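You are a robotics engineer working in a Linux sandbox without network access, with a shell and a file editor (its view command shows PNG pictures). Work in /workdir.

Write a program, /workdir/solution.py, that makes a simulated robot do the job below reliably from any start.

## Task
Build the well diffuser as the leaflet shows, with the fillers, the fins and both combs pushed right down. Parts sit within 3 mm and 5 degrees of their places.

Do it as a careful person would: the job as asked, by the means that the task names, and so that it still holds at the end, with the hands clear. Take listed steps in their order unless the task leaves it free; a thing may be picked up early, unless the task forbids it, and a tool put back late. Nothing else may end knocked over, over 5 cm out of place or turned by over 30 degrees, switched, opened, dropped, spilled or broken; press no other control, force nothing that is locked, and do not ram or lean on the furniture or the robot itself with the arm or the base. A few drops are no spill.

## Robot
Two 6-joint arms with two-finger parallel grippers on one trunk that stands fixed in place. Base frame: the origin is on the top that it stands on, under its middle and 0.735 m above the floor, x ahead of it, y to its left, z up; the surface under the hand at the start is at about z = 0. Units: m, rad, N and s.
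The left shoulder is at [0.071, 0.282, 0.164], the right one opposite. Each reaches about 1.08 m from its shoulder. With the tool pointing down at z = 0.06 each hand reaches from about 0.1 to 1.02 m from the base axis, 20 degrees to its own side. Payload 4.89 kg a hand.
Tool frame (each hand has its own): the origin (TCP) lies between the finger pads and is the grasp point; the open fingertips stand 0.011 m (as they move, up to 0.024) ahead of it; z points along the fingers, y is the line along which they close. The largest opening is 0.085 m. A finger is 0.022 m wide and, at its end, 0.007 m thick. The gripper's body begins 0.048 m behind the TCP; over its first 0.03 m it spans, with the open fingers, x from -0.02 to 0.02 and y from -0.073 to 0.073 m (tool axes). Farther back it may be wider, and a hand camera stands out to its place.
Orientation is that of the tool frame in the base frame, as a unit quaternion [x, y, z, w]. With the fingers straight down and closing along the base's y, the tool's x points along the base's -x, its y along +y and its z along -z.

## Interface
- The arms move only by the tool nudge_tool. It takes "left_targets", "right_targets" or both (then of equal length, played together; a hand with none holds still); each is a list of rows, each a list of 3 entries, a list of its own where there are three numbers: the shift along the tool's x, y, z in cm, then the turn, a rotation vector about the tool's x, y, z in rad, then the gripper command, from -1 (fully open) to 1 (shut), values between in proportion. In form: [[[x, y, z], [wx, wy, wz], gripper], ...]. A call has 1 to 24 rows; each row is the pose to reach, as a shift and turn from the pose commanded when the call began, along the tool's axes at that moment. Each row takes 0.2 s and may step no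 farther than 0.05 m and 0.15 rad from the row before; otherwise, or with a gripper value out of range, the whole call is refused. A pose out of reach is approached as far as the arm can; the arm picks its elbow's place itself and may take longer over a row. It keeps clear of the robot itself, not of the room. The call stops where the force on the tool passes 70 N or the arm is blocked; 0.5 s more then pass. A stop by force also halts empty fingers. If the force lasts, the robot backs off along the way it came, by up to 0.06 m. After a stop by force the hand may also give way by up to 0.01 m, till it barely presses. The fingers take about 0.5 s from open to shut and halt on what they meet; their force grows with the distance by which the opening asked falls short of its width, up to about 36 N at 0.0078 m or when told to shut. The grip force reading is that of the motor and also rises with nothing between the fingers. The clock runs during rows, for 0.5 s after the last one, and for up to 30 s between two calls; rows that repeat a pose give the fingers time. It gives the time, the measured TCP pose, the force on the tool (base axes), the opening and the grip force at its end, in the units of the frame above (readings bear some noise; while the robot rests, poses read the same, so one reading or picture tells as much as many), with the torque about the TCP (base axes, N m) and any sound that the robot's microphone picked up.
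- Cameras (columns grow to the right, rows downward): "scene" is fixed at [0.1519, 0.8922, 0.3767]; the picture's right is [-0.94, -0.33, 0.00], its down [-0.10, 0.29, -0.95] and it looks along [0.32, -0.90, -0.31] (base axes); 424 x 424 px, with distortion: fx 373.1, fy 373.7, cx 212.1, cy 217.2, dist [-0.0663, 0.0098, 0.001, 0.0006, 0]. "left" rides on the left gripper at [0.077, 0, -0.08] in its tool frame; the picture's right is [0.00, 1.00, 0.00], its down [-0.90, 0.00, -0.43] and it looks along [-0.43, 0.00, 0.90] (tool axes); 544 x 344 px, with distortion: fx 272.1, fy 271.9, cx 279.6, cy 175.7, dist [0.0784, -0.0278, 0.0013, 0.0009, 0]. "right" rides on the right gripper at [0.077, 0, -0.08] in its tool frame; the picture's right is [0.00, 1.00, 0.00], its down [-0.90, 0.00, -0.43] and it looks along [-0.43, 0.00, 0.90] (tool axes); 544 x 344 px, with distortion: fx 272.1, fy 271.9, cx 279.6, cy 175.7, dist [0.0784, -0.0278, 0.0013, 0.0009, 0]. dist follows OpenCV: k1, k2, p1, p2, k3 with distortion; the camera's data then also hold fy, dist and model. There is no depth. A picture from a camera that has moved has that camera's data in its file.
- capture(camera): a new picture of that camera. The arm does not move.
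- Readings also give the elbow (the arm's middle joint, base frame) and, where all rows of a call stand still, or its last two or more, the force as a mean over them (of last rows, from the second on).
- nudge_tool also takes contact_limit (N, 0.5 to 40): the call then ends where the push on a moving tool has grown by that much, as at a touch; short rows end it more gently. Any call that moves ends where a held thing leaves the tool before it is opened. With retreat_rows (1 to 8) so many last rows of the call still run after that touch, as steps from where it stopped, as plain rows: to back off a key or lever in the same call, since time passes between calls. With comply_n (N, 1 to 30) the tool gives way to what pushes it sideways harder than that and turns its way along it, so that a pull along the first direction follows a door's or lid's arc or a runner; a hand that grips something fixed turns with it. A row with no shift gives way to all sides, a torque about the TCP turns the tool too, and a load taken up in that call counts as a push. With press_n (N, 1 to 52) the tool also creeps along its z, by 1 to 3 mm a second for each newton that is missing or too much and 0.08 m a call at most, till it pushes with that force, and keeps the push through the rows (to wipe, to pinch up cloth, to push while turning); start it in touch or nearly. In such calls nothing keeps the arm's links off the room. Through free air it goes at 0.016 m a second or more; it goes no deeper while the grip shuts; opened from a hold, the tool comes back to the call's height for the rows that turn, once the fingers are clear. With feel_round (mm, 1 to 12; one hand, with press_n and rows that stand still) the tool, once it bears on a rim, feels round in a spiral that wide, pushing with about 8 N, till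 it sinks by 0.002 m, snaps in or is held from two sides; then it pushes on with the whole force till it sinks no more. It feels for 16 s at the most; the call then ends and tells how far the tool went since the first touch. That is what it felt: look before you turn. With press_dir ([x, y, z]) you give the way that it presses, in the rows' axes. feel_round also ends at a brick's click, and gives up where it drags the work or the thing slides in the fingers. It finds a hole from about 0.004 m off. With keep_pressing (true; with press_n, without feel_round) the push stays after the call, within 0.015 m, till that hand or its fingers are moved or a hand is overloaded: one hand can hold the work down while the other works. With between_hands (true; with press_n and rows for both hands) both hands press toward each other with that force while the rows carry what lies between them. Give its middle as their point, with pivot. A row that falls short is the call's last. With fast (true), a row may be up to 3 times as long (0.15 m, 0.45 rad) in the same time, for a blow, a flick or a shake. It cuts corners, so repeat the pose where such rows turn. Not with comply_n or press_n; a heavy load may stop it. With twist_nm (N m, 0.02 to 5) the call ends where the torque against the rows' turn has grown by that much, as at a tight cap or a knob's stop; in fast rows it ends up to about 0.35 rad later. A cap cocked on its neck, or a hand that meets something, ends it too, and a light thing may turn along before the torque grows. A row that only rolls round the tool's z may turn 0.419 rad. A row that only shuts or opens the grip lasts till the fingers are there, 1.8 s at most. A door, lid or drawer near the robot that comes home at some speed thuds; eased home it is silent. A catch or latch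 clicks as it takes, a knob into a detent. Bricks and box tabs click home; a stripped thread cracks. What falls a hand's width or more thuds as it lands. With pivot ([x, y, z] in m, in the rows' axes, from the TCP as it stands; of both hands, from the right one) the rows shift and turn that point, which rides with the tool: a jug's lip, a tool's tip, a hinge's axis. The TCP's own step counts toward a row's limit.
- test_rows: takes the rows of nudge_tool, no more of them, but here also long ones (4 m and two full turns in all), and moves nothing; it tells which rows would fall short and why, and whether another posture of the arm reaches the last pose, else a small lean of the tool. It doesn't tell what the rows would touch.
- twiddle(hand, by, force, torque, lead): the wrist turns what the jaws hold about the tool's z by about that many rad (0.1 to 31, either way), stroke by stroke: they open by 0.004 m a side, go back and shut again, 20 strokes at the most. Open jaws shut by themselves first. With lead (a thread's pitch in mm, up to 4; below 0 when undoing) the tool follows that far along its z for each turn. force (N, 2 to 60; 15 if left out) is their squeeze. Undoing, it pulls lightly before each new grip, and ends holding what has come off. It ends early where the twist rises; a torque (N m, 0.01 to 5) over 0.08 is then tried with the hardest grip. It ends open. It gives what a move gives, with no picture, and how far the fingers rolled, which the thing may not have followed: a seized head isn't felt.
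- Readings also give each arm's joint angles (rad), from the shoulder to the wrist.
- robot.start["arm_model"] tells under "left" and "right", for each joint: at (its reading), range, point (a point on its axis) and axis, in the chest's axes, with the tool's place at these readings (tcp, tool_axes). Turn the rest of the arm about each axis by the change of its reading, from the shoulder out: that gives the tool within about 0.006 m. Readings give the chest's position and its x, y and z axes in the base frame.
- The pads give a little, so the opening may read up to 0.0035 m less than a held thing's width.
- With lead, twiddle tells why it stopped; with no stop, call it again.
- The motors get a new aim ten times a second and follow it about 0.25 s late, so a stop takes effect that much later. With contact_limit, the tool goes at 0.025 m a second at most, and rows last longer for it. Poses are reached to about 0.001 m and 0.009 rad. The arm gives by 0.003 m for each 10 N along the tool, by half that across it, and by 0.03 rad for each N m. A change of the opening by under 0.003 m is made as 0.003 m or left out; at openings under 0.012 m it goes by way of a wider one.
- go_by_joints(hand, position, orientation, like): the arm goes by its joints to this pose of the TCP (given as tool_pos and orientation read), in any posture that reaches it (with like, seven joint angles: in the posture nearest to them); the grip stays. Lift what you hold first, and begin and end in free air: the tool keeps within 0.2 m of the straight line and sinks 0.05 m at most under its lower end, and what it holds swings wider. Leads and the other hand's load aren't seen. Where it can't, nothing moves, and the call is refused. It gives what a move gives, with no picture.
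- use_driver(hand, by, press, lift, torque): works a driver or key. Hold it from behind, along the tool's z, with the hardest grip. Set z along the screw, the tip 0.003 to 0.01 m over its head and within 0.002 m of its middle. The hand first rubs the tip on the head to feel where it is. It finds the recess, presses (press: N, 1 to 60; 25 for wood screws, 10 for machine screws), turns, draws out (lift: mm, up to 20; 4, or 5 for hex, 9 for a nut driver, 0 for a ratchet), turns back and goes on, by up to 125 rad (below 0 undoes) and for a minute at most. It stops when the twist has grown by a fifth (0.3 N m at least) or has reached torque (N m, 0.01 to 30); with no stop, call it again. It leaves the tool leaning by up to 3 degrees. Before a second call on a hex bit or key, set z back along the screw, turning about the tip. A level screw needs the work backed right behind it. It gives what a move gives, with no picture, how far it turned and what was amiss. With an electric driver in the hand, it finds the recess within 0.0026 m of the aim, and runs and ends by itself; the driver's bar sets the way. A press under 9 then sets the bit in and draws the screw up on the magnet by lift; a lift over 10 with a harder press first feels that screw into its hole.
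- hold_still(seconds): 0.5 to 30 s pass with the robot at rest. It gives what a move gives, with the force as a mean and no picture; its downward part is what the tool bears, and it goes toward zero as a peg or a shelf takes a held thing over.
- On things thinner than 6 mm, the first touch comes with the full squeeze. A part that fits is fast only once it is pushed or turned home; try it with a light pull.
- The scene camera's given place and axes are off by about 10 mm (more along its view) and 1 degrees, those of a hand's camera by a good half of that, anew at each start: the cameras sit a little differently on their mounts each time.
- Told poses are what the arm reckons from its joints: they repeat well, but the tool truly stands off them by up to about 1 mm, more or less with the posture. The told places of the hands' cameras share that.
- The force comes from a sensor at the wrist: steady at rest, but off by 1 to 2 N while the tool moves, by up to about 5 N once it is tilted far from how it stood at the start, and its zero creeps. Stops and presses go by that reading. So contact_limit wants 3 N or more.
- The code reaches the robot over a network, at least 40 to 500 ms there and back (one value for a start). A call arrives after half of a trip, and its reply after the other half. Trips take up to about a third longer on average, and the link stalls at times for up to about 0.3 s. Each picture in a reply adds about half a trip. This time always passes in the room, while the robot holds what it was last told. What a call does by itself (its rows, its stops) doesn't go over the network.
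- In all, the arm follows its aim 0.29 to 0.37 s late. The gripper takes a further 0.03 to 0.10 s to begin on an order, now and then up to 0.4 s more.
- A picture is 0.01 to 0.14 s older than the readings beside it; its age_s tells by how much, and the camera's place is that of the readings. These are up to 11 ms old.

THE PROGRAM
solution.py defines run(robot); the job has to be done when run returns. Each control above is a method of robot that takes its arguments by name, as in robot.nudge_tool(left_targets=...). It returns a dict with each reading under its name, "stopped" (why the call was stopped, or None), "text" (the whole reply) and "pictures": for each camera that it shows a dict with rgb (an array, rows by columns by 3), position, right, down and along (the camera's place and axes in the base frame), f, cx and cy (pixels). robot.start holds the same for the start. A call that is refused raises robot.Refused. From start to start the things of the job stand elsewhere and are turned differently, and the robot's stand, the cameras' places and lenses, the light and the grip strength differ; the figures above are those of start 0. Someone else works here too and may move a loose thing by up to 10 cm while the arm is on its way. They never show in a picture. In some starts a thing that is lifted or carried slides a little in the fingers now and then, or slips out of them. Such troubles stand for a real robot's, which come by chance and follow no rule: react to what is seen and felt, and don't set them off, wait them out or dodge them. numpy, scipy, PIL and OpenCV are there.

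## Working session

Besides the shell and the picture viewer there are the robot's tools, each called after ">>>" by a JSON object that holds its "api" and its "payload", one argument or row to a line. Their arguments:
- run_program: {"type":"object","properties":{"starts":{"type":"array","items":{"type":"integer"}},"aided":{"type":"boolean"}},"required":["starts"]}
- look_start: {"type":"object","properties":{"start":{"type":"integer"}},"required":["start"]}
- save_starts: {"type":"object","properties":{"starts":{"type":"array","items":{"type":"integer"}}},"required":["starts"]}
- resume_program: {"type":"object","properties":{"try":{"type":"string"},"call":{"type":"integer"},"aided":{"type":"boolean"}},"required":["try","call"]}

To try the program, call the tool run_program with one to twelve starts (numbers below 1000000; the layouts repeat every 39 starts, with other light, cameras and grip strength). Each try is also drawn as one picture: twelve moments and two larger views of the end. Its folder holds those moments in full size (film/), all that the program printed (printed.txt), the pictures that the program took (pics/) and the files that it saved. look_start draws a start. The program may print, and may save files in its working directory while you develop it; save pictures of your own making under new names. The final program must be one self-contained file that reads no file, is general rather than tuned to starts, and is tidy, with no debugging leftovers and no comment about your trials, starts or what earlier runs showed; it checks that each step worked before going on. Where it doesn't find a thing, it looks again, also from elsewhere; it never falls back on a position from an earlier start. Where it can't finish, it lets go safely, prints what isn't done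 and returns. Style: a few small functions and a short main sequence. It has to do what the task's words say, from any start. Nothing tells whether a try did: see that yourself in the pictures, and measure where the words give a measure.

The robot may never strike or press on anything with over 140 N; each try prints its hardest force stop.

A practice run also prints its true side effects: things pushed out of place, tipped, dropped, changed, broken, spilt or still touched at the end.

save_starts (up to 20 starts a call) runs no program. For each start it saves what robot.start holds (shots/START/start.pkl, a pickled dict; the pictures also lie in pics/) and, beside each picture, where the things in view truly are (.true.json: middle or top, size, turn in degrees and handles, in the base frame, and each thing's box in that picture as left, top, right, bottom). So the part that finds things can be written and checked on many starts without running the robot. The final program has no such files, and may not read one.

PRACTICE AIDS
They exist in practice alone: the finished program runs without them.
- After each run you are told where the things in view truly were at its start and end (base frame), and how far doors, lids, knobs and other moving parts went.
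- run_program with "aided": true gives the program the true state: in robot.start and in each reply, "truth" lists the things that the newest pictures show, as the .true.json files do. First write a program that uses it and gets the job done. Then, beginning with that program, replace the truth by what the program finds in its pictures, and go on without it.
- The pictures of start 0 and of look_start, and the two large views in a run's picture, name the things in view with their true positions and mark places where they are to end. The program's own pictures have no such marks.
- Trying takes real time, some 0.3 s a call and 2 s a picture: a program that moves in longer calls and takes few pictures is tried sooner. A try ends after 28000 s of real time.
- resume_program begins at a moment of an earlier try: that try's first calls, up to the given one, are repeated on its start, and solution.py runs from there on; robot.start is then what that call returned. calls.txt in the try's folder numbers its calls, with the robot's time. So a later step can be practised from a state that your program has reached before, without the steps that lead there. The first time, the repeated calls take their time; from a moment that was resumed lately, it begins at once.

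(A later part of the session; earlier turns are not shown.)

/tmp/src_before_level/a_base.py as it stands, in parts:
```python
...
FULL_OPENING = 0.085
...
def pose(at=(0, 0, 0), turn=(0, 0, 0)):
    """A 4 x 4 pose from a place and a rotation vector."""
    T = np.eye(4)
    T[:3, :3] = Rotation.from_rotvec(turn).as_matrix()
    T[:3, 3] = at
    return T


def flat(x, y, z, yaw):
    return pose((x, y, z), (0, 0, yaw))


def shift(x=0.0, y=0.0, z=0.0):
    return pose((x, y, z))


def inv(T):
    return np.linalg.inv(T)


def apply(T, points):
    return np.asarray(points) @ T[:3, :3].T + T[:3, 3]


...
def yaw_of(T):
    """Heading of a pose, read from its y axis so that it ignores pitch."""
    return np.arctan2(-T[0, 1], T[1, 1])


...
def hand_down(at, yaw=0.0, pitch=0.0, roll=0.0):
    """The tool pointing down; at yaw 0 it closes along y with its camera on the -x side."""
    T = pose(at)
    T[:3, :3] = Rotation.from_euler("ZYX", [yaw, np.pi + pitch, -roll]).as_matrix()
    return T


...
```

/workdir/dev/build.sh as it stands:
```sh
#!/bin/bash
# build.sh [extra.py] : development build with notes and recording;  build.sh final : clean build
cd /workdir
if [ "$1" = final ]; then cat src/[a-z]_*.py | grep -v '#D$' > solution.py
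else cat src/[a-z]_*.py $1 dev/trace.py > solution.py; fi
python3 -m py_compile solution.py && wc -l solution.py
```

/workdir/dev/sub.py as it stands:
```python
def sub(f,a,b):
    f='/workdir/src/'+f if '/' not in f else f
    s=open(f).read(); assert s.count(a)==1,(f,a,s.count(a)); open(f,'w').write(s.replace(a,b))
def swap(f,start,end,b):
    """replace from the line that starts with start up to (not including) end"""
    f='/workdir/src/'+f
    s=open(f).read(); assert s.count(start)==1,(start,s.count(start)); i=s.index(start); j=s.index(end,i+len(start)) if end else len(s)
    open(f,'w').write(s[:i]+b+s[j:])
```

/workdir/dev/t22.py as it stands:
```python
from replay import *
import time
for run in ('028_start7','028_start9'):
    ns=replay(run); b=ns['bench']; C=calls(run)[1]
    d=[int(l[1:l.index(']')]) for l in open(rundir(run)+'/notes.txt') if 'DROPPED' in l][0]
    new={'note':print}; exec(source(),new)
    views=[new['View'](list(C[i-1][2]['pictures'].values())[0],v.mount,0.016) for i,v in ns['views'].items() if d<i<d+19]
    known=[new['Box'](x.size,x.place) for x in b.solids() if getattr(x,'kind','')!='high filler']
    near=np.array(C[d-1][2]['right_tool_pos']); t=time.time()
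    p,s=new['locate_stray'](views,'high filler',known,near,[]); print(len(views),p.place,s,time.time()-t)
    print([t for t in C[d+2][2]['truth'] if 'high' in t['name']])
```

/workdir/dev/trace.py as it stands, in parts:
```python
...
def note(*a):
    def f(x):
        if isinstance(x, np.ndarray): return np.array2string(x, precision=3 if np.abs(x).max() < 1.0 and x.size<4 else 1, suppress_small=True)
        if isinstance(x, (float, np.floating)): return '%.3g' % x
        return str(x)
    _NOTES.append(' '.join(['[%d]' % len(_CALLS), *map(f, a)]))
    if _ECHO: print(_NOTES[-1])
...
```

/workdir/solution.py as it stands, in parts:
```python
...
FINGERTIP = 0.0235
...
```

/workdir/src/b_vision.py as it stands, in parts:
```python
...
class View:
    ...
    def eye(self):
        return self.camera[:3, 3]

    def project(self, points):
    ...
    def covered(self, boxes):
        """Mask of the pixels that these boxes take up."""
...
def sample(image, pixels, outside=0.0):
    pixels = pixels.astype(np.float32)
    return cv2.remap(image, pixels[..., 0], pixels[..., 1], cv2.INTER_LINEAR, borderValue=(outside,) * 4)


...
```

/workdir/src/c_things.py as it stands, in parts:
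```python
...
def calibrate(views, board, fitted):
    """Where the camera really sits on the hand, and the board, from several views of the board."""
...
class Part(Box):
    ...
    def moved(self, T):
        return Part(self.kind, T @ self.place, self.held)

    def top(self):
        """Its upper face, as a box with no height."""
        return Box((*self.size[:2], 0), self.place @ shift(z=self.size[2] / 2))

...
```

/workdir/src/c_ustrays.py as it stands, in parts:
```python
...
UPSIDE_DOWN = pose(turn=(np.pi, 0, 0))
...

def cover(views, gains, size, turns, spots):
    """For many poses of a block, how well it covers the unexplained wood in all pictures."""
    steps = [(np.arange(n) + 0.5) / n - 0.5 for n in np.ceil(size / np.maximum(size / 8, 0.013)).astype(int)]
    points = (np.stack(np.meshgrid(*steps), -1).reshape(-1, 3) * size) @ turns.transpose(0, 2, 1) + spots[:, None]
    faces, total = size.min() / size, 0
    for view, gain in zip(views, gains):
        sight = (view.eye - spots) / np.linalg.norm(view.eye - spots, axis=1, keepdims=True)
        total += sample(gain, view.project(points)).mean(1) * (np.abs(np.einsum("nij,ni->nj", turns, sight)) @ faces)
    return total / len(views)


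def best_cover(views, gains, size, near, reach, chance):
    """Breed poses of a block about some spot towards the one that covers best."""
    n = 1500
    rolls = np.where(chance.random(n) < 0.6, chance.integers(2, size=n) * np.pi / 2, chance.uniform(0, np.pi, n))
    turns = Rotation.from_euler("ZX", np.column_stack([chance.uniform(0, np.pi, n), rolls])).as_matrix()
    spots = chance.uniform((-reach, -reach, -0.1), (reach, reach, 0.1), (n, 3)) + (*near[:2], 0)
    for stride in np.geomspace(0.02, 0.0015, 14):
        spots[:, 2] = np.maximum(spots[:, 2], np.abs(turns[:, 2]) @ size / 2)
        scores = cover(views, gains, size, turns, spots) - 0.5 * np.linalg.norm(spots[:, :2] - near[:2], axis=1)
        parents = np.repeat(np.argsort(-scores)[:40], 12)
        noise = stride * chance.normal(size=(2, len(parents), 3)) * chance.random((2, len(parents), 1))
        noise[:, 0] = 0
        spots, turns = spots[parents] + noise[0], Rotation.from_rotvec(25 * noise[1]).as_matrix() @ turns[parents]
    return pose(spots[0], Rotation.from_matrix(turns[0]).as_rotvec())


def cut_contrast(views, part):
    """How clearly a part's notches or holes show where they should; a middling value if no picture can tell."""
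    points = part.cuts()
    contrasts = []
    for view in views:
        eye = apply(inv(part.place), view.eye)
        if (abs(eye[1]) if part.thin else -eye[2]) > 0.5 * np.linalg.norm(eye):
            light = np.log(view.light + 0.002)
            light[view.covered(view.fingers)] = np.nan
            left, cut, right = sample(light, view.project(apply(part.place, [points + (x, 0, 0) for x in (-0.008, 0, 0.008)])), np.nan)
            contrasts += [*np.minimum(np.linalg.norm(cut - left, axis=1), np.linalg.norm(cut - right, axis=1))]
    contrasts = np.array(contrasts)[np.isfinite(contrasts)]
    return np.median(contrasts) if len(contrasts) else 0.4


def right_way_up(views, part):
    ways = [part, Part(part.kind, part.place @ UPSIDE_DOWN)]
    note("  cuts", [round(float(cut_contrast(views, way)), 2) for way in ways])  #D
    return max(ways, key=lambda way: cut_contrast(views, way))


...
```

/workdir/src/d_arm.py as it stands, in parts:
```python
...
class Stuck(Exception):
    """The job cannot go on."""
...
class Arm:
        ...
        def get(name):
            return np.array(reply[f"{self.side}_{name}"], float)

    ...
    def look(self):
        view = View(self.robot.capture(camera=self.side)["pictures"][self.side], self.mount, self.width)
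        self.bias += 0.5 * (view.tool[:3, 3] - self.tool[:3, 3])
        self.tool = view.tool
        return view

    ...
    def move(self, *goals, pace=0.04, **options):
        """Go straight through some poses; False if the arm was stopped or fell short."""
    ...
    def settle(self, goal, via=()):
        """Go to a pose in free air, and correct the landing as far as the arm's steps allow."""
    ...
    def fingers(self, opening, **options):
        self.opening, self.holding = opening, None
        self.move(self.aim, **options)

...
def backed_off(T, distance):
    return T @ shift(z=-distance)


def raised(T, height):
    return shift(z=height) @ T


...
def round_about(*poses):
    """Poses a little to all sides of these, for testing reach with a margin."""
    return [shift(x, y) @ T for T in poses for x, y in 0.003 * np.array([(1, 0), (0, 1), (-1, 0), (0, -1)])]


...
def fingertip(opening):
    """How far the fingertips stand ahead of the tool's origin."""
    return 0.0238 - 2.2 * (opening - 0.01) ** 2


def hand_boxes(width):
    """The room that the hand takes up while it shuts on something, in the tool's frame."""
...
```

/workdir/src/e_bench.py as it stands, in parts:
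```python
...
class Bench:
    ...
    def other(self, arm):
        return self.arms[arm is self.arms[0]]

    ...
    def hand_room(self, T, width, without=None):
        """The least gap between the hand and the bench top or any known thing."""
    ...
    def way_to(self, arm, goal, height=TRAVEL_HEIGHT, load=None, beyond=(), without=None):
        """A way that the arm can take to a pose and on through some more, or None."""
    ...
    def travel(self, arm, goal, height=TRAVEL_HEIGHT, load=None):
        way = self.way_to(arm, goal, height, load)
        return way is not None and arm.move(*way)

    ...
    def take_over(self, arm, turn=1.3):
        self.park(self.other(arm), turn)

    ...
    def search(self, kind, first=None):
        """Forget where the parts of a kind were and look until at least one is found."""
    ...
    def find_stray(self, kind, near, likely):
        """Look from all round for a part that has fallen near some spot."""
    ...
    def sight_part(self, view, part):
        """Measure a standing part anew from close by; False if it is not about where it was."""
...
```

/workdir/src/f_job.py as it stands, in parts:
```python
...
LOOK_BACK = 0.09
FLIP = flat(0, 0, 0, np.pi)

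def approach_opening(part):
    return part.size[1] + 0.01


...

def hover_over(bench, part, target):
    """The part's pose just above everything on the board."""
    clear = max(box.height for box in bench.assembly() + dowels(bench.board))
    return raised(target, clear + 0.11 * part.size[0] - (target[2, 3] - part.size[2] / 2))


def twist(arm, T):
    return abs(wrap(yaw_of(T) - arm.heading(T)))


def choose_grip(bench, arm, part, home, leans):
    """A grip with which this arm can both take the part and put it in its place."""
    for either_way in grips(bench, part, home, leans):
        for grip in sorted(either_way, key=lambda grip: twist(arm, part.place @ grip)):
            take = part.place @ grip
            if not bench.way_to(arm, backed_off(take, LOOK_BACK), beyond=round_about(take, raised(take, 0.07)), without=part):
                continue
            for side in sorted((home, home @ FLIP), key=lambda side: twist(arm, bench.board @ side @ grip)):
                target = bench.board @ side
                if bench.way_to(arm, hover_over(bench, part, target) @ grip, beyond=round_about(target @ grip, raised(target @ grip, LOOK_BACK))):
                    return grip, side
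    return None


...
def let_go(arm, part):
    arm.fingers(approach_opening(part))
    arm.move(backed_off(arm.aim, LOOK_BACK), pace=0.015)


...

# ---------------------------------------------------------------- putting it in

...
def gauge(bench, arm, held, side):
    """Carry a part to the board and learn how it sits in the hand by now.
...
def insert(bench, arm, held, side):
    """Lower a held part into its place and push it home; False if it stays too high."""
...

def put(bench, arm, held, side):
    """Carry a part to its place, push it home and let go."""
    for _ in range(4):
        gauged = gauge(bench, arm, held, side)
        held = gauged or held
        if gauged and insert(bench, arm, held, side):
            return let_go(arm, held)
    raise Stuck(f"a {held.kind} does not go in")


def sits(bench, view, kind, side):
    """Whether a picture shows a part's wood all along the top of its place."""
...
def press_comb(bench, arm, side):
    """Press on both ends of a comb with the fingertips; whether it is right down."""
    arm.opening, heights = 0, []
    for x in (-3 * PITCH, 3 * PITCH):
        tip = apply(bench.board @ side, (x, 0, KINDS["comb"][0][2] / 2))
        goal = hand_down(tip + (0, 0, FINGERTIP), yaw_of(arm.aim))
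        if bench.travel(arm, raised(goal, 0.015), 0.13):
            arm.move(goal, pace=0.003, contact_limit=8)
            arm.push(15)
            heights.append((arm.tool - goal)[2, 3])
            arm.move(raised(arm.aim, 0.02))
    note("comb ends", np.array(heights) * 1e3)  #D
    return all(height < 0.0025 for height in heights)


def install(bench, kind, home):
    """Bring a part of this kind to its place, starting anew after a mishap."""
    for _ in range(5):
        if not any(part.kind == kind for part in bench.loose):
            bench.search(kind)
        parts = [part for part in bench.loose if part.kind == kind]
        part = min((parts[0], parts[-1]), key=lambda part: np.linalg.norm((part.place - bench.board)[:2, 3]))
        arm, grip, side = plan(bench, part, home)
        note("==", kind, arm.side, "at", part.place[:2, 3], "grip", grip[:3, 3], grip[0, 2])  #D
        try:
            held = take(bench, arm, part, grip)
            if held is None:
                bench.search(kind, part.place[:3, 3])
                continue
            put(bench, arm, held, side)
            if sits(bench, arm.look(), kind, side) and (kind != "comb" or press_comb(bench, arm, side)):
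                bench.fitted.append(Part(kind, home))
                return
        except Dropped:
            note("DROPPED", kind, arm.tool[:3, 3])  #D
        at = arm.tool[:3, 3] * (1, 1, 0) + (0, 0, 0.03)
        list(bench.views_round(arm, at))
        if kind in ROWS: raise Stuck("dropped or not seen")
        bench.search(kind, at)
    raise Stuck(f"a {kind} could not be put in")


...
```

```bash
cd /workdir/dev; cat > e1.py <<'E'
from sub import *
f='c_ustrays.py'
swap(f,'def cover(','def best_cover','''def cover(views, gains, size, turns, spots):
    """For many poses of a block, how well its faces cover the unexplained wood in all pictures."""
    steps = [(np.arange(n) + 0.5) / n - 0.5 for n in np.ceil(size / np.maximum(size / 8, 0.01)).astype(int)]
    total = 0
    for axis in range(3):
        face = np.stack(np.meshgrid(*steps[:axis], [0.5], *steps[axis + 1:]), -1).reshape(-1, 3) * size @ turns.transpose(0, 2, 1)
        for view, gain in zip(views, gains):
            facing = np.sum(turns[:, :, axis] * (view.eye - spots), 1) / np.linalg.norm(view.eye - spots, axis=1)
            points = spots[:, None] + np.sign(facing)[:, None, None] * face
            total += sample(gain, view.project(points)).mean(1) * np.abs(facing) * size.min() / size[axis]
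    return total / len(views)


''')
f='f_job.py'
swap(f,'def approach_opening','def hover_over','''def gripped_width(part, grip):
    return np.abs(grip[:3, 1]) @ part.size


def quarter_turns(grip):
    """From which side a grip comes: 0 from a part's top, 1 or -1 from a side, 2 or -2 from its foot."""
    return round(np.arctan2(grip[1, 2], -grip[2, 2]) / (np.pi / 2))


def grip_pose(part, quarters, end, offset, lean, depth):
    """A tool pose in the part's frame, with the fingertips some depth along its faces."""
    width, height = part.size[1:][::-1] if quarters % 2 else part.size[1:]
    tips = hand_down((offset, 0, height / 2 - min(depth, height - 0.0015) + 0.011 * abs(np.sin(lean))), 0, lean)
    return pose(turn=(quarters * np.pi / 2, 0, 0)) @ end @ tips @ shift(z=-fingertip(width))


def grips(bench, part, home, leans):
    """Grips that leave the hand room at both ends of the carry, the plainest first; each either way round."""
    def roomy(grip):
        width = gripped_width(part, grip)
        return ((part.place @ grip)[2, 2] < -0.64 and bench.hand_room(part.place @ grip, width, part) > 0.001
                and (quarter_turns(grip) or bench.hand_room(bench.board @ home @ grip, width) > 0.001))

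    usual = {"fin": (-0.016, 0.014, -0.046), "comb": (-0.068, 0, 0.068)}.get(part.kind, (0, 0.03, -0.03))
    for_handing_over = (-0.034, 0.034) + (0, -0.38 * part.size[0]) * part.thin
    for quarters in (0, 1, -1, 2):
        for lean in leans:
            for offset in for_handing_over if quarters else usual:
                depths = min(0.02, part.size[2] - 0.008), 0.0135, 0.0105
                found = [next(filter(roomy, (grip_pose(part, quarters, end, offset, lean, depth) for depth in depths)), None)
                         for end in (np.eye(4), FLIP)]
                yield [grip for grip in found if grip is not None]


''')
swap(f,'def choose_grip','# ---------------------------------------------------------------- putting','''def way_round(bench, arm, part, grip, home):
    """The part's home, turned so that the arm can put it there with this grip, or None."""
    for side in sorted((home, home @ FLIP), key=lambda side: twist(arm, bench.board @ side @ grip)):
        goal = bench.board @ side @ grip
        if bench.way_to(arm, hover_over(bench, part, bench.board @ side) @ grip, beyond=round_about(goal, raised(goal, LOOK_BACK))):
            return side
    return None


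def reachable(bench, arm, part, some_grips):
    """Those grips at which the arm can take the part, the least twisted first."""
    for grip in sorted(some_grips, key=lambda grip: twist(arm, part.place @ grip)):
        goal = part.place @ grip
        if bench.way_to(arm, backed_off(goal, LOOK_BACK), beyond=round_about(goal, raised(goal, 0.07)), without=part):
            yield grip


def plan(bench, part, home):
    """The arm and the grip for a part: upright if that can be done, else leaning."""
    arms = sorted(bench.arms, key=lambda arm: max(np.linalg.norm(arm.base - T[:2, 3]) for T in (part.place, bench.board))
                  + np.linalg.norm(arm.base - part.place[:2, 3]))
    for arm, leans in [(arms[0], (0, 0.25, 0.5)), (arms[1], (0, 0.25)), (arms[0], (0.75, -0.25)), (arms[1], (0.5, -0.25))]:
        if np.linalg.norm(arm.base - part.place[:2, 3]) < 1 and bench.calibrate(arm):
            bench.take_over(arm, 2.4 if np.linalg.norm(bench.other(arm).base - part.place[:2, 3]) < 0.25 else 1.3)
            for either_way in grips(bench, part, home, leans):
                for grip in reachable(bench, arm, part, either_way):
                    if quarter_turns(grip) or way_round(bench, arm, part, grip, home) is not None:
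                        return arm, grip
    raise Stuck(f"the {part.kind} is out of reach")


def squared(held):
    """A part's pose in the hand once the fingers have centred it."""
    axis = held.place[:3, np.abs(held.place[1, :3]).argmax()]
    place = pose(turn=np.cross(axis * np.sign(axis[1]), (0, 1, 0))) @ held.place
    place[1, 3] = 0
    return Part(held.kind, place)


def pinch(arm, part, grip):
    """Close in on a part and grip it; gives its pose in the hand, or None with the hand drawn back."""
    goal, width = part.place @ grip, gripped_width(part, grip)
    arm.settle(backed_off(goal, 0.03))
    if width < 0.06:
        there = arm.move(goal, pace=0.004, contact_limit=7)
    else:  # a plate by its edges: feel for what it lies on, and leave room for the fingers' arc
        if not arm.move(backed_off(goal, -0.008), pace=0.002, contact_limit=5):
            arm.move(backed_off(arm.aim, fingertip(width) - fingertip(arm.opening) - 0.0005))
        there = (inv(goal) @ arm.tool)[2, 3] > -0.003
    note("  pinch", there, (inv(goal) @ arm.tool)[:3, 3] * 1e3, arm.force)  #D
    if there and arm.grip(width):
        return squared(part.moved(inv(arm.tool)))
    arm.fingers(width + 0.01)
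    arm.move(backed_off(arm.aim, LOOK_BACK), pace=0.015)
    return None


def take(bench, arm, part, grip):
    """Look at the part from above, grip it and lift it; gives its pose in the hand, or None."""
    arm.opening = gripped_width(part, grip) + 0.01
    if not bench.travel(arm, backed_off(part.place @ grip, LOOK_BACK)):
        return None
    if part is not bench.stray and not bench.sight_part(arm.look(), part):
        return None
    held = pinch(arm, part, grip)
    if held:
        bench.loose, bench.stray = [other for other in bench.loose if other is not part], None
        arm.move(raised(arm.aim, 0.025), pace=0.012)
    return held


def hold_out(bench, arm, held, quarters):
    """Hold a part between the arms, so that the other hand can come from that side of it."""
    def frame(mine, other):
        return np.column_stack([mine, other, np.cross(mine, other)])

    sides = [(0, -np.sin(k * np.pi / 2), np.cos(k * np.pi / 2)) for k in (quarter_turns(inv(held.place)), quarters)]
    turn = frame(*np.array([(0, arm.out, 1), (0, -arm.out, 1)]) / np.sqrt(2)) @ frame(*sides).T
    for x, yaw in ((0.34, 0.25), (0.34, -0.25), (0.4, 0)):
        place = flat(x, 0, 0.25, yaw) @ pose(turn=Rotation.from_matrix(turn).as_rotvec())
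        if bench.travel(arm, place @ inv(held.place), load=held):
            return held.moved(arm.tool)
    raise Stuck(f"the {held.kind} cannot be turned the right way up")


def hand_over(bench, giver, held, home):
    """Pass a part to the other hand, which takes it a quarter turn nearer to its top."""
    taker, given = bench.other(giver), inv(held.place)
    quarters = quarter_turns(given) - np.sign(quarter_turns(given))
    bench.take_over(giver)
    part = hold_out(bench, giver, held, quarters)
    tips = apply(given, (0, 0, 0.015))[0]
    for either_way in grips(bench, part, home, (0,)):
        clear = [grip for grip in either_way if quarter_turns(grip) == quarters and abs(grip[0, 3] - tips) > 0.044]
        for grip in reachable(bench, taker, part, clear):
            taker.opening = gripped_width(part, grip) + 0.024
            if not bench.travel(taker, backed_off(part.place @ grip, LOOK_BACK)):
                continue
            view = taker.look()
            if not quarters and not part.thin and right_way_up([view], part) is not part:
                return giver, Part(held.kind, held.place @ UPSIDE_DOWN)
            taken = pinch(taker, part, grip)
            giver.move(giver.aim)
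            if taken:
                giver.fingers(gripped_width(part, given) + 0.01)
                giver.move(backed_off(giver.aim, LOOK_BACK), pace=0.015)
                bench.take_over(taker)
                return taker, taken
    raise Stuck(f"the {held.kind} cannot be handed over")


''')
sub(f,'''def put(bench, arm, held, side):
    """Carry a part to its place, push it home and let go."""
    for _ in range(4):
        gauged = gauge(bench, arm, held, side)
        held = gauged or held
        if gauged and insert(bench, arm, held, side):
            return let_go(arm, held)
''','''def put(bench, arm, held, home):
    """Carry a part to its place, push it home and let go; whether it then sits there."""
    side = way_round(bench, arm, held, inv(held.place), home)
    for _ in range(0 if side is None else 4):
        gauged = gauge(bench, arm, held, side)
        held = gauged or held
        if gauged and insert(bench, arm, held, side):
            arm.fingers(held.size[1] + 0.01)
            arm.move(raised(arm.aim, LOOK_BACK), pace=0.015)
            if arm.aim[2, 2] > -0.93:
                bench.travel(arm, hand_down(arm.aim[:3, 3], yaw_of(arm.aim)), 0)
            return sits(bench, arm.look(), held.kind, side) and (held.kind != "comb" or press_comb(bench, arm, side))
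''')
sub(f,"(0, 0, FINGERTIP)","(0, 0, fingertip(0))")
swap(f,'def install','def run','''def next_part(bench, kind):
    """A fallen part, else the loose one of this kind that stands at the near end of its row."""
    if not bench.stray and not any(part.kind == kind for part in bench.loose):
        bench.search(kind)
    parts = [bench.stray] if bench.stray else [part for part in bench.loose if part.kind == kind]
    return min((parts[0], parts[-1]), key=lambda part: np.linalg.norm((part.place - bench.board)[:2, 3]))


def install(bench, kind, home):
    """Bring a part of this kind to its place, starting anew after a mishap."""
    for _ in range(8):
        part = next_part(bench, kind)
        arm, grip = plan(bench, part, home)
        note("==", kind, arm.side, "at", part.place[:3, 3], "grip", quarter_turns(grip), grip[:3, 3], grip[0, 2])  #D
        try:
            held = take(bench, arm, part, grip)
            if not held and part is not bench.stray:
                bench.search(kind, part.place[:3, 3])
                continue
            while held and quarter_turns(inv(held.place)):
                arm, held = hand_over(bench, arm, held, home)
            if held and put(bench, arm, held, home):
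                bench.fitted.append(Part(kind, home))
                return
        except Dropped as dropped:
            arm = dropped.args[0]
            note("DROPPED", kind, arm.tool[:3, 3])  #D
        bench.find_stray(kind, arm.tool[:3, 3], [part.place, bench.board @ home])
    raise Stuck(f"a {kind} could not be put in")


''')
f='c_ustrays.py'
sub(f,"    return max(ways, key=","    return max(ways, key=")
E
python3 e1.py; python3 t22.py | grep stray; ./build.sh
```

```text
  stray? 0.8873038516405135 0.906673974202607 [ 0.37 -0.2   0.01] [ 0.  1. -0.]
  stray? 0.8858773181169758 0.9066176512458227 [ 0.37 -0.2   0.01] [ 0.  1. -0.]
  stray? 0.8873038516405135 0.906622071689422 [ 0.37 -0.2   0.01] [ 0.  1. -0.]
  stray? 0.8887303851640513 0.9066005788588894 [ 0.37 -0.2   0.01] [ 0.  1. -0.]
  stray? 0.8977272727272727 0.9155837101274478 [ 0.39 -0.25  0.01] [0.01 1.   0.  ]
  stray? 0.8993506493506493 0.9155429355396806 [ 0.39 -0.25  0.01] [-0.01  1.   -0.  ]
  stray? 0.900974025974026 0.9156223336023378 [ 0.39 -0.25  0.01] [-0.01  1.   -0.  ]
  stray? 0.5529411764705883 0.8851386484474536 [ 0.39 -0.25  0.02] [-0.06 -0.46  0.89]
1481 solution.py
```

```bash
cd /workdir/dev; cat > e1.py <<'E'
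from sub import *
f='c_ustrays.py'
sub(f,"def cut_contrast(views, part):","def cut_contrast(views, part, hidden):")
sub(f,"light[view.covered(view.fingers)] = np.nan","light[view.covered([*view.fingers, *hidden])] = np.nan")
sub(f,"def right_way_up(views, part):","def right_way_up(views, part, hidden=()):")
sub(f,"round(float(cut_contrast(views, way)), 2)","round(float(cut_contrast(views, way, hidden)), 2)")
sub(f,"key=lambda way: cut_contrast(views, way))","key=lambda way: cut_contrast(views, way, hidden))")
f='f_job.py'
sub(f,'''            view = taker.look()
            if not quarters and not part.thin and right_way_up([view], part) is not part:
''','''            hand = [box.moved(giver.tool) for box in hand_boxes(giver.width)]
            if not quarters and not part.thin and right_way_up([taker.look()], part, hand) is not part:
''')
sub(f,'''            while held and quarter_turns(inv(held.place)):
                arm, held = hand_over(bench, arm, held, home)
            if held and put(bench, arm, held, home):
''','''            if held and put(bench, *turned_up(bench, arm, held, home), home):
''')
sub(f,'''    raise Stuck(f"the {held.kind} cannot be handed over")
''','''    raise Stuck(f"the {held.kind} cannot be handed over")


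def turned_up(bench, arm, held, home):
    """Pass a part from hand to hand until one holds it by its top."""
    for _ in range(4):
        if quarter_turns(inv(held.place)) == 0:
            return arm, held
        arm, held = hand_over(bench, arm, held, home)
    raise Stuck(f"the top of a {held.kind} cannot be told")
''')
sub(f,'''            if held and put(bench, *turned_up(bench, arm, held, home), home):
''','''            if held:
                arm, held = turned_up(bench, arm, held, home)
            if held and put(bench, arm, held, home):
''')
E
python3 e1.py
cat > inject.py <<'E'


# practice only: let go of parts in mid air to rehearse the recovery
_ODDS = {0.029: 0.4, 0.004: 0.45, 0.006: 0.7}
_ROWS = (1, 22)
_rng = None
_grip, _rows = Arm.grip, Arm.move
def _grip2(self, width):
    global _rng
    _rng = _rng or np.random.default_rng(int(abs(self.robot.start["left_tool_pos"][0]) * 1e4) + _SEED)
    ok = _grip(self, width)
    again = getattr(Arm, "_just", False)
    self._left = _rng.integers(*_ROWS) if ok and not again and _rng.random() < _ODDS.get(round(width, 3), 0) else None
    return ok
Arm.grip = _grip2
_install = install
def install(*a):
    Arm._just = False; _install(*a)
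_init = Arm.__init__
def _init2(self, robot, side):
    class R:
        start, Refused = robot.start, robot.Refused
        def __getattr__(s, n): return getattr(robot, n)
        def nudge_tool(s, **kw):
            key = side + "_targets"; rows = kw[key]
            if self.holding and getattr(self, "_left", None) is not None and "press_n" not in kw:
                if self._left >= len(rows): self._left -= len(rows)
                else:
                    j, g = self._left, 1 - 2 * (self.width + 0.01) / FULL_OPENING; self._left = None; Arm._just = True
                    rows = rows + [rows[-1]] * 3
                    r = robot.nudge_tool(**{key: (rows[:j] + [[x[0], x[1], g] for x in rows[j:j + 3]])[:24]})
                    note("INJECTED at row", j, "of", len(rows) - 3)
                    return dict(r, stopped="the held thing left the tool", text="the held thing left the tool")
            return robot.nudge_tool(**kw)
    _init(self, R(), side)
Arm.__init__ = _init2
_SEED = 0
E
./build.sh /workdir/dev/inject.py
```

```text
1527 solution.py
```

>>> {"api": "run_program", "payload": {
  "starts": [7,9,0,3],
  "aided": true
}}

```text
start 7: the program ran to its end; ended at 279 s after 192 calls; force stops 0; side effects: none; picture: runs/031_start7/film.png
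truly, at the start (base frame, m): grooved backboard middle [0.291, -0.005, 0.016], turned 94.0 degrees; low well filler middle [0.134, -0.13, 0.012], turned -73.0 degrees; low well filler middle [0.226, -0.256, 0.012], turned -105.0 degrees; middling well filler middle [0.257, -0.333, 0.018], turned 91.0 degrees; middling well filler middle [0.475, -0.303, 0.018], turned 176.0 degrees; high well filler middle [0.365, -0.231, 0.024], turned -82.0 degrees; plywood fin middle [0.3, 0.429, 0.045], turned -6.0 degrees; plywood fin middle [0.297, 0.401, 0.045], turned -6.0 degrees; plywood fin middle [0.295, 0.374, 0.045], turned -6.0 degrees; plywood fin middle [0.292, 0.346, 0.045], turned -6.0 degrees; plywood fin middle [0.289, 0.318, 0.045], turned -6.0 degrees; plywood fin middle [0.287, 0.29, 0.045], turned -6.0 degrees; plywood fin middle [0.284, 0.262, 0.045], turned -6.0 degrees; plywood fin middle [0.281, 0.234, 0.045], turned -6.0 degrees; walnut comb middle [0.368, -0.425, 0.04], turned -21.0 degrees; walnut comb middle [0.355, -0.458, 0.04], turned -21.0 degrees
truly, at the end (base frame, m): grooved backboard middle [0.29, -0.005, 0.016], turned 94.0 degrees; low well filler middle [0.298, -0.107, 0.03], turned -86.0 degrees; low well filler middle [0.283, 0.096, 0.03], turned -86.0 degrees; middling well filler middle [0.292, -0.039, 0.036], turned 95.0 degrees; middling well filler middle [0.288, 0.029, 0.036], turned 94.0 degrees; high well filler middle [0.296, -0.005, 0.056], turned -85.0 degrees; plywood fin middle [0.3, 0.429, 0.045], turned -6.0 degrees; plywood fin middle [0.297, 0.401, 0.045], turned -6.0 degrees; plywood fin middle [0.295, 0.374, 0.045], turned -6.0 degrees; plywood fin middle [0.292, 0.346, 0.045], turned -6.0 degrees; plywood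 fin middle [0.289, 0.318, 0.045], turned -6.0 degrees; plywood fin middle [0.287, 0.29, 0.045], turned -6.0 degrees; plywood fin middle [0.284, 0.262, 0.045], turned -6.0 degrees; plywood fin middle [0.281, 0.234, 0.045], turned -6.0 degrees; walnut comb middle [0.368, -0.425, 0.04], turned -21.0 degrees; walnut comb middle [0.355, -0.458, 0.04], turned -21.0 degrees
Not finished: the high filler is out of reach

start 9: the program ran to its end; ended at 386 s after 235 calls; force stops 0; side effects: none; picture: runs/031_start9/film.png
truly, at the start (base frame, m): grooved backboard middle [0.333, -0.001, 0.016], turned -86.0 degrees; middling well filler middle [0.21, -0.321, 0.018], turned -85.0 degrees; middling well filler middle [0.355, -0.21, 0.018], turned -101.0 degrees; high well filler middle [0.397, -0.285, 0.024], turned -80.0 degrees; plywood fin middle [0.389, 0.403, 0.045], turned 19.0 degrees; plywood fin middle [0.398, 0.377, 0.045], turned 19.0 degrees; plywood fin middle [0.408, 0.351, 0.045], turned 19.0 degrees; plywood fin middle [0.417, 0.324, 0.045], turned 19.0 degrees; plywood fin middle [0.426, 0.298, 0.045], turned 19.0 degrees; plywood fin middle [0.436, 0.271, 0.045], turned 19.0 degrees; plywood fin middle [0.445, 0.245, 0.045], turned 19.0 degrees; plywood fin middle [0.454, 0.219, 0.045], turned 19.0 degrees; walnut comb middle [0.304, -0.419, 0.04], turned 25.0 degrees; walnut comb middle [0.319, -0.452, 0.04], turned 25.0 degrees; leaflet middle [0.598, -0.096, 0.133], turned -96.0 degrees; slotted fin holder middle [0.422, 0.311, 0.013], turned -71.0 degrees
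truly, at the end (base frame, m): grooved backboard middle [0.333, -0.001, 0.016], turned -86.0 degrees; low well filler middle [0.34, -0.103, 0.03], turned -85.0 degrees; low well filler middle [0.225, -0.028, 0.012], turned 167.0 degrees; middling well filler middle [0.21, -0.321, 0.018], turned -85.0 degrees; middling well filler middle [0.355, -0.21, 0.018], turned -101.0 degrees; high well filler middle [0.397, -0.285, 0.024], turned -80.0 degrees; plywood fin middle [0.389, 0.403, 0.045], turned 19.0 degrees; plywood fin middle [0.398, 0.377, 0.045], turned 19.0 degrees; plywood fin middle [0.408, 0.351, 0.045], turned 19.0 degrees; plywood fin middle [0.417, 0.324, 0.045], turned 19.0 degrees; plywood fin middle [0.426, 0.298, 0.045], turned 19.0 degrees; plywood fin middle [0.436, 0.271, 0.045], turned 19.0 degrees; plywood fin middle [0.445, 0.245, 0.045], turned 19.0 degrees; plywood fin middle [0.454, 0.219, 0.045], turned 19.0 degrees; walnut comb middle [0.304, -0.419, 0.04], turned 25.0 degrees; walnut comb middle [0.319, -0.452, 0.04], turned 25.0 degrees
Not finished: a fallen low filler was not found

start 0: the program ran to its end; ended at 1182 s after 690 calls; force stops 0; side effects: none; picture: runs/031_start0/film.png
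truly, at the start (base frame, m): grooved backboard middle [0.314, -0.067, 0.016], turned -178.0 degrees; low well filler middle [0.164, -0.188, 0.012], turned -96.0 degrees; low well filler middle [0.228, -0.257, 0.012], turned -88.0 degrees; middling well filler middle [0.218, -0.32, 0.018], turned -100.0 degrees; middling well filler middle [0.405, -0.218, 0.018], turned -109.0 degrees; high well filler middle [0.393, -0.31, 0.024], turned -109.0 degrees; plywood fin middle [0.34, 0.425, 0.045], turned 13.0 degrees; plywood fin middle [0.347, 0.397, 0.045], turned 13.0 degrees; plywood fin middle [0.353, 0.37, 0.045], turned 13.0 degrees; plywood fin middle [0.359, 0.343, 0.045], turned 13.0 degrees; plywood fin middle [0.366, 0.316, 0.045], turned 13.0 degrees; plywood fin middle [0.372, 0.288, 0.045], turned 13.0 degrees; plywood fin middle [0.379, 0.261, 0.045], turned 13.0 degrees; plywood fin middle [0.385, 0.234, 0.045], turned 13.0 degrees; walnut comb middle [0.378, -0.399, 0.04], turned 10.0 degrees; walnut comb middle [0.384, -0.435, 0.04], turned 10.0 degrees
truly, at the end (base frame, m): grooved backboard middle [0.315, -0.069, 0.016], turned -177.0 degrees; low well filler middle [0.417, -0.064, 0.03], turned 3.0 degrees; middling well filler middle [0.349, -0.067, 0.036], turned 3.0 degrees; middling well filler middle [0.281, -0.07, 0.036], turned 3.0 degrees; high well filler middle [0.315, -0.068, 0.042], turned 2.0 degrees; plywood fin middle [0.34, 0.425, 0.045], turned 13.0 degrees; plywood fin middle [0.347, 0.397, 0.045], turned 13.0 degrees; plywood fin middle [0.353, 0.37, 0.045], turned 13.0 degrees; plywood fin middle [0.359, 0.343, 0.045], turned 13.0 degrees; plywood fin middle [0.366, 0.316, 0.045], turned 13.0 degrees; plywood fin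 middle [0.311, 0.151, 0.002], turned -24.0 degrees; walnut comb middle [0.378, -0.399, 0.04], turned 10.0 degrees; walnut comb middle [0.384, -0.435, 0.04], turned 10.0 degrees; two-inch tile block middle [0.335, 0.713, 0.025], turned -97.0 degrees; three-inch tile block middle [0.413, 0.706, 0.038], turned -96.0 degrees; maple sample middle [0.289, -0.794, 0.008], turned -102.0 degrees
Not finished: the fin is out of reach

start 3: the program ran to its end; ended at 268 s after 146 calls; force stops 0; side effects: well floor1 is still touched; picture: runs/031_start3/film.png
truly, at the start (base frame, m): grooved backboard middle [0.188, 0.1, 0.016], turned -94.0 degrees; low well filler middle [0.202, -0.091, 0.012], turned -90.0 degrees; low well filler middle [0.175, -0.158, 0.012], turned -89.0 degrees; middling well filler middle [0.176, -0.212, 0.018], turned -95.0 degrees; middling well filler middle [0.344, -0.061, 0.018], turned 67.0 degrees; high well filler middle [0.395, -0.215, 0.024], turned 76.0 degrees; plywood fin middle [0.252, 0.533, 0.045], turned 11.0 degrees; plywood fin middle [0.258, 0.505, 0.045], turned 11.0 degrees; plywood fin middle [0.263, 0.478, 0.045], turned 11.0 degrees; plywood fin middle [0.268, 0.45, 0.045], turned 11.0 degrees; plywood fin middle [0.274, 0.423, 0.045], turned 11.0 degrees; plywood fin middle [0.279, 0.395, 0.045], turned 11.0 degrees; plywood fin middle [0.284, 0.368, 0.045], turned 11.0 degrees; plywood fin middle [0.29, 0.34, 0.045], turned 11.0 degrees; walnut comb middle [0.353, -0.328, 0.04], turned -30.0 degrees; walnut comb middle [0.335, -0.359, 0.04], turned -30.0 degrees
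truly, at the end (base frame, m): grooved backboard middle [0.188, 0.1, 0.016], turned -94.0 degrees; low well filler middle [0.312, -0.829, 0.395], turned -165.0 degrees; low well filler middle [0.175, -0.158, 0.012], turned -89.0 degrees; middling well filler middle [0.176, -0.212, 0.018], turned -95.0 degrees; middling well filler middle [0.344, -0.061, 0.018], turned 67.0 degrees; high well filler middle [0.395, -0.215, 0.024], turned 76.0 degrees; plywood fin middle [0.252, 0.533, 0.045], turned 11.0 degrees; plywood fin middle [0.258, 0.505, 0.045], turned 11.0 degrees; plywood fin middle [0.263, 0.478, 0.045], turned 11.0 degrees; plywood fin middle [0.268, 0.45, 0.045], turned 11.0 degrees; plywood fin middle [0.274, 0.423, 0.045], turned 11.0 degrees; plywood fin middle [0.279, 0.395, 0.045], turned 11.0 degrees; plywood fin middle [0.284, 0.368, 0.045], turned 11.0 degrees; plywood fin middle [0.29, 0.34, 0.045], turned 11.0 degrees; walnut comb middle [0.335, -0.359, 0.04], turned -30.0 degrees; leaflet middle [0.453, -0.945, 0.133], turned -97.0 degrees
Not finished: a fallen low filler was not found
```

```bash
cd /workdir; for s in 7 9 3; do echo "--- $s"; grep -A40 -m1 -E 'INJECTED|DROPPED' runs/031_start$s/notes.txt | cut -c1-150 | head -48; done
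```

```text
--- 7
[164] INJECTED at row 1 of 3
[164] DROPPED high filler [ 0.29  -0.006  0.1  ]
[189] board 0.899 outline 0 [-0.179  0.012] 1.45
[189]   stray? 0 -0.446 [ 0.364 -0.231  0.024] [-0. -0.  1.]
[189]   stray? 0.639 0.695 [ 0.295 -0.006  0.055] [0.002 0.053 0.999]
[189]   stray? 0.423 0.746 [ 0.293 -0.004  0.038] [-0.162 -0.321  0.933]
[189]   stray? 0.42 0.748 [ 0.293 -0.005  0.042] [ 0.077  0.196 -0.978]
[189]   stray? 0.425 0.737 [ 0.293 -0.004  0.041] [0.177 0.277 0.944]
[189]   stray? 0.427 0.728 [ 0.293 -0.005  0.038] [0.189 0.235 0.953]
[189]   cuts [0.4, 0.1]
[189] stray 0.939 [ 0.295 -0.006  0.055] [0.002 0.053 0.999]
[189] true stray off [1.  1.3 0.9] tilt 0 mine 3 [0.032, 0.08]
--- 9
[64] INJECTED at row 4 of 9
[64] DROPPED low filler [ 0.315 -0.094  0.098]
[89] board 0.992 outline 0 [-0.067 -0.177] -0.251
[89]   stray? 0.0519 -0.564 [ 0.149 -0.043  0.002] [ 0.144 -0.105  0.984]
[89]   stray? 0.44 -0.323 [ 0.341 -0.103  0.03 ] [-0.007  0.007  1.   ]
[89]   stray? 0.915 0.671 [ 0.205 -0.07   0.012] [-0.004  0.012  1.   ]
[89]   stray? 0.702 0.684 [ 0.206 -0.07   0.011] [ 0.001  0.988 -0.155]
[89]   stray? 0.913 0.671 [ 0.205 -0.07   0.012] [ 0.004 -0.012  1.   ]
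[89]   stray? 0.926 0.67 [ 0.205 -0.07   0.012] [ 0.004 -0.012  1.   ]
[89]   cuts [0.4, 0.07]
[89] stray 1.23 [ 0.205 -0.07   0.012] [ 0.004 -0.012  1.   ]
[89] true stray off [0.676 0.094 0.406] tilt 0 mine 1 [0.0, 0.024]
[114] board 0.986 outline 0 [-0.118 -0.332] 0.178
[114]   stray? 0.0663 -1.09 [ 0.147 -0.055 -0.002] [0.265 0.059 0.962]
[114]   stray? 0.59 -0.217 [ 0.345 -0.103  0.016] [0.024 0.087 0.996]
[114]   stray? 0.916 0.898 [ 0.206 -0.07   0.012] [-0.006 -0.007  1.   ]
[114]   stray? 0.918 0.898 [ 0.206 -0.07   0.012] [-0.006 -0.007  1.   ]
[114]   stray? 0.913 0.898 [ 0.206 -0.07   0.012] [-0.005 -0.006  1.   ]
[114]   stray? 0.911 0.898 [ 0.206 -0.07   0.012] [-0.006 -0.007  1.   ]
[114]   cuts [0.4, 0.06]
[114] stray 1.22 [ 0.206 -0.07   0.012] [-0.006 -0.007  1.   ]
[114] true stray off [0.44  0.345 0.32 ] tilt 0 mine 1 [0.0, 0.024]
[116] == low filler right at [ 0.206 -0.07   0.012] grip 0 [-0.     0.     0.019] 1.22e-16
[123]   pinch True [-0.103  0.354  0.362] [-0.6  0.1  0.3]
[124] gripped 0.0285
[129] board 0.966 outline 5 [0.507 0.299] 0.369
[129] true in hand [-0.111  0.32   0.798] tilt 1
[129] held 0.838 change [ 0.786 -0.286 -0.879] -23.1
[131]   lowered True off [ 0.755 -0.319 -0.451] [-0.2  0.1  1.8]
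[133]   push 9.1 -> [0.8 0.8 0.1] [-0.3 -0.1  0. ]
[133]   pushed False off [ 0.4 -0.4 -1.1] [0.8 0.8 0.1]
[136] leans []
[136] board 0.989 outline 0 [-0.048  0.009] -0.0692
[136] check [40 40 40 40 40] [0 0 0 0 0]
[138] == low filler right at [ 0.185 -0.194  0.012] grip 0 [ 0.    -0.     0.019] -1.22e-16
[141] part low filler 0.86 0.952 [0.2 0.1 4.4] [ 0.488 -0.208] 4.11
[146]   pinch True [-0.196 -0.367 -0.458] [-0.6  0.4  0.3]
[147] gripped 0.0288
[152] board 0.986 outline 7 [-0.436  0.051] -0.22
[152] true in hand [-1.2  0.2  0.1] tilt 0
[152] held 0.841 change [-1.1  0.1 -0.7] 8.11
--- 3
[67] INJECTED at row 8 of 10
[67] DROPPED low filler [ 0.181 -0.003  0.049]
[92] board 0.307 outline 20 [ 0.1 -1.3] 0.611
[92]   stray? 0.0319 -1.04 [ 0.195 -0.09   0.021] [ 0.475 -0.075  0.877]
[92]   stray? 0.196 0.44 [ 0.181 -0.004  0.031] [-0.051 -0.004  0.999]
[92]   stray? 0.103 0.595 [0.186 0.006 0.026] [-0.035  0.486  0.873]
[92]   stray? 0.109 0.588 [0.187 0.006 0.024] [-0.034 -0.45  -0.892]
[92]   stray? 0.112 0.598 [0.187 0.007 0.019] [-0.092  0.46   0.883]
[92]   stray? 0.112 0.589 [0.184 0.008 0.023] [0.042 0.754 0.655]
[92]   cuts [0.4, 0.14]
[92] stray 0.417 [ 0.181 -0.004  0.031] [-0.051 -0.004  0.999]
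[92] true stray off [ -1.    0.6 145.5] tilt 1 mine 3 [0.163, 0.188]
[117] board 0.281 outline 20 [-0.3 -1.2] 0.712
[117]   stray? 0.0325 -1.13 [ 0.202 -0.103  0.001] [-0.003  0.034  0.999]
[117]   stray? 0.18 0.435 [ 0.184 -0.004  0.032] [-0.114 -0.022  0.993]
[117]   stray? 0.109 0.595 [0.187 0.007 0.02 ] [-0.123  0.508  0.852]
[117]   stray? 0.14 0.596 [0.195 0.016 0.015] [-0.051  0.47  -0.881]
[117]   stray? 0.126 0.59 [0.184 0.007 0.024] [-0.021  0.511  0.859]
[117]   stray? 0.114 0.588 [0.184 0.007 0.026] [ 0.04  -0.499  0.866]
[117]   cuts [0.08, 0.4]
[117] stray 0.438 [0.195 0.016 0.015] [-0.051 -0.47   0.881]
[117] true stray off [-15.4 -19.5 159.9] tilt 1 mine 28 [0.163, 0.188]
[146] board 0.998 outline 2 [ 0.6 -1.4] -5.63
[146]   stray? 0.0393 -1.09 [ 0.207 -0.087  0.02 ] [ 0.066 -0.023  0.998]
[146]   stray? 0.365 -0.34 [ 0.181 -0.002  0.034] [-0.027 -0.016  1.   ]
[146]   stray? 0.203 -0.171 [0.193 0.03  0.046] [ 0.997 -0.008 -0.075]
[146]   stray? 0.186 -0.169 [0.193 0.028 0.049] [ 1.    -0.004 -0.009]
[146]   stray? 0 0 [0.116 0.191 0.171] [ 0.515 -0.542 -0.664]
[146]   stray? 0.209 -0.0163 [0.177 0.185 0.146] [-0.782  0.419 -0.462]
[146]   cuts [0.4, 0.17]
[146] stray 0.201 [0.177 0.185 0.146] [-0.782  0.419 -0.462]
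[146] true stray off [  -1.9 -343.5 -133.9] tilt 0 mine 118 [0.0, 0.024]
```

```bash
cd /workdir; grep -E 'INJECTED|DROPPED|stray|==|cuts|pinch|move ended' runs/031_start0/notes.txt | grep -v 'stray?' | cut -c1-150
```

```text
[51] == low filler right at [ 0.165 -0.188  0.012] grip 0 [ 0.    -0.     0.019] -1.22e-16
[57]   pinch True [-0.437 -0.381  0.874] [-0.3  0.2  0.5]
[62] INJECTED at row 13 of 18
[62] DROPPED low filler [ 0.21  -0.07   0.085]
[87]   cuts [0.02, 0.4]
[87] stray 0.918 [ 0.157 -0.095  0.026] [0.228 0.023 0.973]
[87] true stray off [-0.092 -0.413  0.757] tilt 100 mine 13 [0.0, 0.054]
[89] == low filler right at [ 0.157 -0.095  0.026] grip 0 [-0.03   0.     0.019] -1.22e-16
[95]   pinch True [ 0.386  0.569 -0.092] [-1.3 -1.   0.4]
[123]   cuts [0.4, 0.02]
[123] stray 0.95 [ 0.157 -0.092  0.026] [0.204 0.019 0.979]
[123] true stray off [-0.711 -0.915  0.9  ] tilt 100 mine 12 [0.0, 0.054]
[125] == low filler right at [ 0.157 -0.092  0.026] grip 0 [-0.03   0.     0.019] -1.22e-16
[129]   pinch True [-0.194 -0.666 -0.338] [-0.8 -1.1  0. ]
[158]   cuts [0.4, 0.02]
[158] stray 0.983 [ 0.154 -0.088  0.026] [0.195 0.018 0.981]
[158] true stray off [-0.293 -0.093  0.407] tilt 100 mine 11 [0.0, 0.053]
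[160] == low filler right at [ 0.154 -0.088  0.026] grip 0 [-0.03   0.     0.019] -1.22e-16
[164]   pinch True [0.54  0.135 0.15 ] [-0.8 -1.   0.2]
[193]   cuts [0.4, 0.03]
[193] stray 0.949 [ 0.152 -0.085  0.024] [0.191 0.017 0.981]
[193] true stray off [-1.1 -1.2  1.7] tilt 100 mine 11 [0.0, 0.052]
[195] == low filler right at [ 0.152 -0.085  0.024] grip 0 [-0.03   0.     0.019] -1.22e-16
[199]   pinch True [-0.205  0.11  -0.452] [-1.  -0.9  0.4]
[228]   cuts [0.4, 3.48]
[228] stray 1.23 [ 0.15  -0.082  0.025] [ 0.185 -0.965 -0.183]
[228] true stray off [-1.1  0.  -0. ] tilt 100 mine 101 [0.0, 0.051]
[229] == low filler right at [ 0.15  -0.082  0.025] grip 1 [-0.034 -0.022  0.   ] 1.22e-16
[233]   pinch True [-0.331 -0.681  0.157] [-0.9 -1.1  0.2]
[241]   cuts [0.4, 0.19]
[245]   pinch True [-0.428 -0.058 -0.828] [2.2 1.4 0.6]
[272] == low filler right at [ 0.23  -0.257  0.012] grip 0 [0.03  0.    0.019] 1.22e-16
[280]   pinch True [-0.415  0.341  0.255] [0.5 0.2 0.7]
[282] INJECTED at row 2 of 3
[282] DROPPED low filler [ 0.26  -0.256  0.056]
[307]   cuts [0.4, 0.04]
[307] stray 1.26 [ 0.227 -0.255  0.011] [ 0.006 -0.003  1.   ]
[307] true stray off [-0.908 -0.258  0.583] tilt 0 mine 0 [0.0, 0.024]
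[313] == low filler right at [ 0.227 -0.255  0.011] grip 0 [0.03  0.    0.019] 1.22e-16
[317]   pinch True [ 0.019 -0.324  0.59 ] [-0.1  0.3  0.4]
[334] == middling filler right at [ 0.404 -0.219  0.018] grip 0 [ 0.    -0.     0.021] -1.22e-16
[342]   pinch True [ 0.776 -0.046 -0.624] [0.1 0.  0.9]
[350] == middling filler right at [ 0.326 -0.219  0.018] grip 0 [ 0.    -0.     0.021] -1.22e-16
[358]   pinch True [-0.312 -0.338 -0.282] [-0.2  0.3  0.6]
[363] INJECTED at row 0 of 19
[363] DROPPED middling filler [ 0.322 -0.209  0.119]
[388]   cuts [0.4, 0.07]
[388] stray 1.16 [ 0.325 -0.22   0.018] [ 0.002 -0.002  1.   ]
[388] true stray off [-0.605  0.586  0.378] tilt 0 mine 0 [0.0, 0.036]
[390] == middling filler right at [ 0.325 -0.22   0.018] grip 0 [ 0.    -0.     0.021] -1.22e-16
[397]   pinch True [0.396 0.529 0.252] [0.4 0.2 1.1]
[428] == middling filler right at [ 0.219 -0.32   0.018] grip 0 [-0.036  0.     0.023] 0.247
[435]   pinch True [-0.108 -0.045 -0.873] [0.8 1.2 0.9]
[440] INJECTED at row 8 of 21
[440] DROPPED middling filler [ 0.311 -0.17   0.145]
[465]   cuts [0.4, 0.08]
[465] stray 1.17 [ 0.286 -0.224  0.018] [-0.003  0.002  1.   ]
[465] true stray off [-1.2 -0.2  0.3] tilt 0 mine 0 [0.0, 0.036]
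[467] == middling filler right at [ 0.286 -0.224  0.018] grip 0 [-0.     0.     0.021] 1.22e-16
[473]   pinch True [-0.62  -0.534 -0.074] [0.  0.1 0.9]
[491] == high filler right at [ 0.394 -0.31   0.024] grip 0 [ 0.    -0.     0.037] -1.22e-16
[498]   pinch True [-0.183  0.419 -0.496] [0.3 0.1 0.6]
[503] INJECTED at row 7 of 19
[503] DROPPED high filler [ 0.355 -0.185  0.165]
[528]   cuts [0.4, 0.06]
[528] stray 1.17 [ 0.368 -0.227  0.024] [ 0.002 -0.01   1.   ]
[528] true stray off [-0.823  0.645  0.268] tilt 0 mine 1 [0.0, 0.048]
[530] == high filler right at [ 0.368 -0.227  0.024] grip 0 [-0.     0.     0.037] 1.22e-16
[534]   pinch True [-0.361  0.917  0.996] [0.1 0.3 0.7]
[552] == fin left at [0.385 0.233 0.045] grip 0 [-0.016  0.     0.041] 1.22e-16
[560]   pinch True [-0.238 -0.011 -0.652] [ 2.  -0.9 -0.1]
[583] == fin left at [0.379 0.26  0.045] grip 0 [-0.016  0.     0.041] 1.22e-16
[590]   pinch True [-0.444  0.253 -0.879] [ 1.9 -0.5 -0.1]
[595] INJECTED at row 1 of 20
[595] DROPPED fin [0.354 0.237 0.197]
[620]   cuts [0.4, 0.4]
[620] stray 0.818 [0.378 0.261 0.045] [0.003 0.003 1.   ]
[620] true stray off [-1.1  0.5 -0.1] tilt 0 mine 0 [0.008, 0.082]
[622] == fin left at [0.378 0.261 0.045] grip 0 [-0.016  0.     0.041] 1.22e-16
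[627]   pinch True [ 0.048 -0.781 -0.359] [ 2.3 -0.9 -0.3]
[650] == fin left at [0.372 0.287 0.045] grip 0 [-0.016  0.     0.041] 1.22e-16
[657]   pinch True [-0.465  0.295  0.221] [ 2.3 -1.1 -0.2]
[662] INJECTED at row 8 of 20
[662] DROPPED fin [0.316 0.115 0.196]
[687]   cuts [0.94, 0.02]
[687] stray 1.03 [0.312 0.15  0.002] [ 0.005  1.    -0.027]
[687] true stray off [-0.6    0.52   0.497] tilt 90 mine 92 [0.0, 0.004]
```

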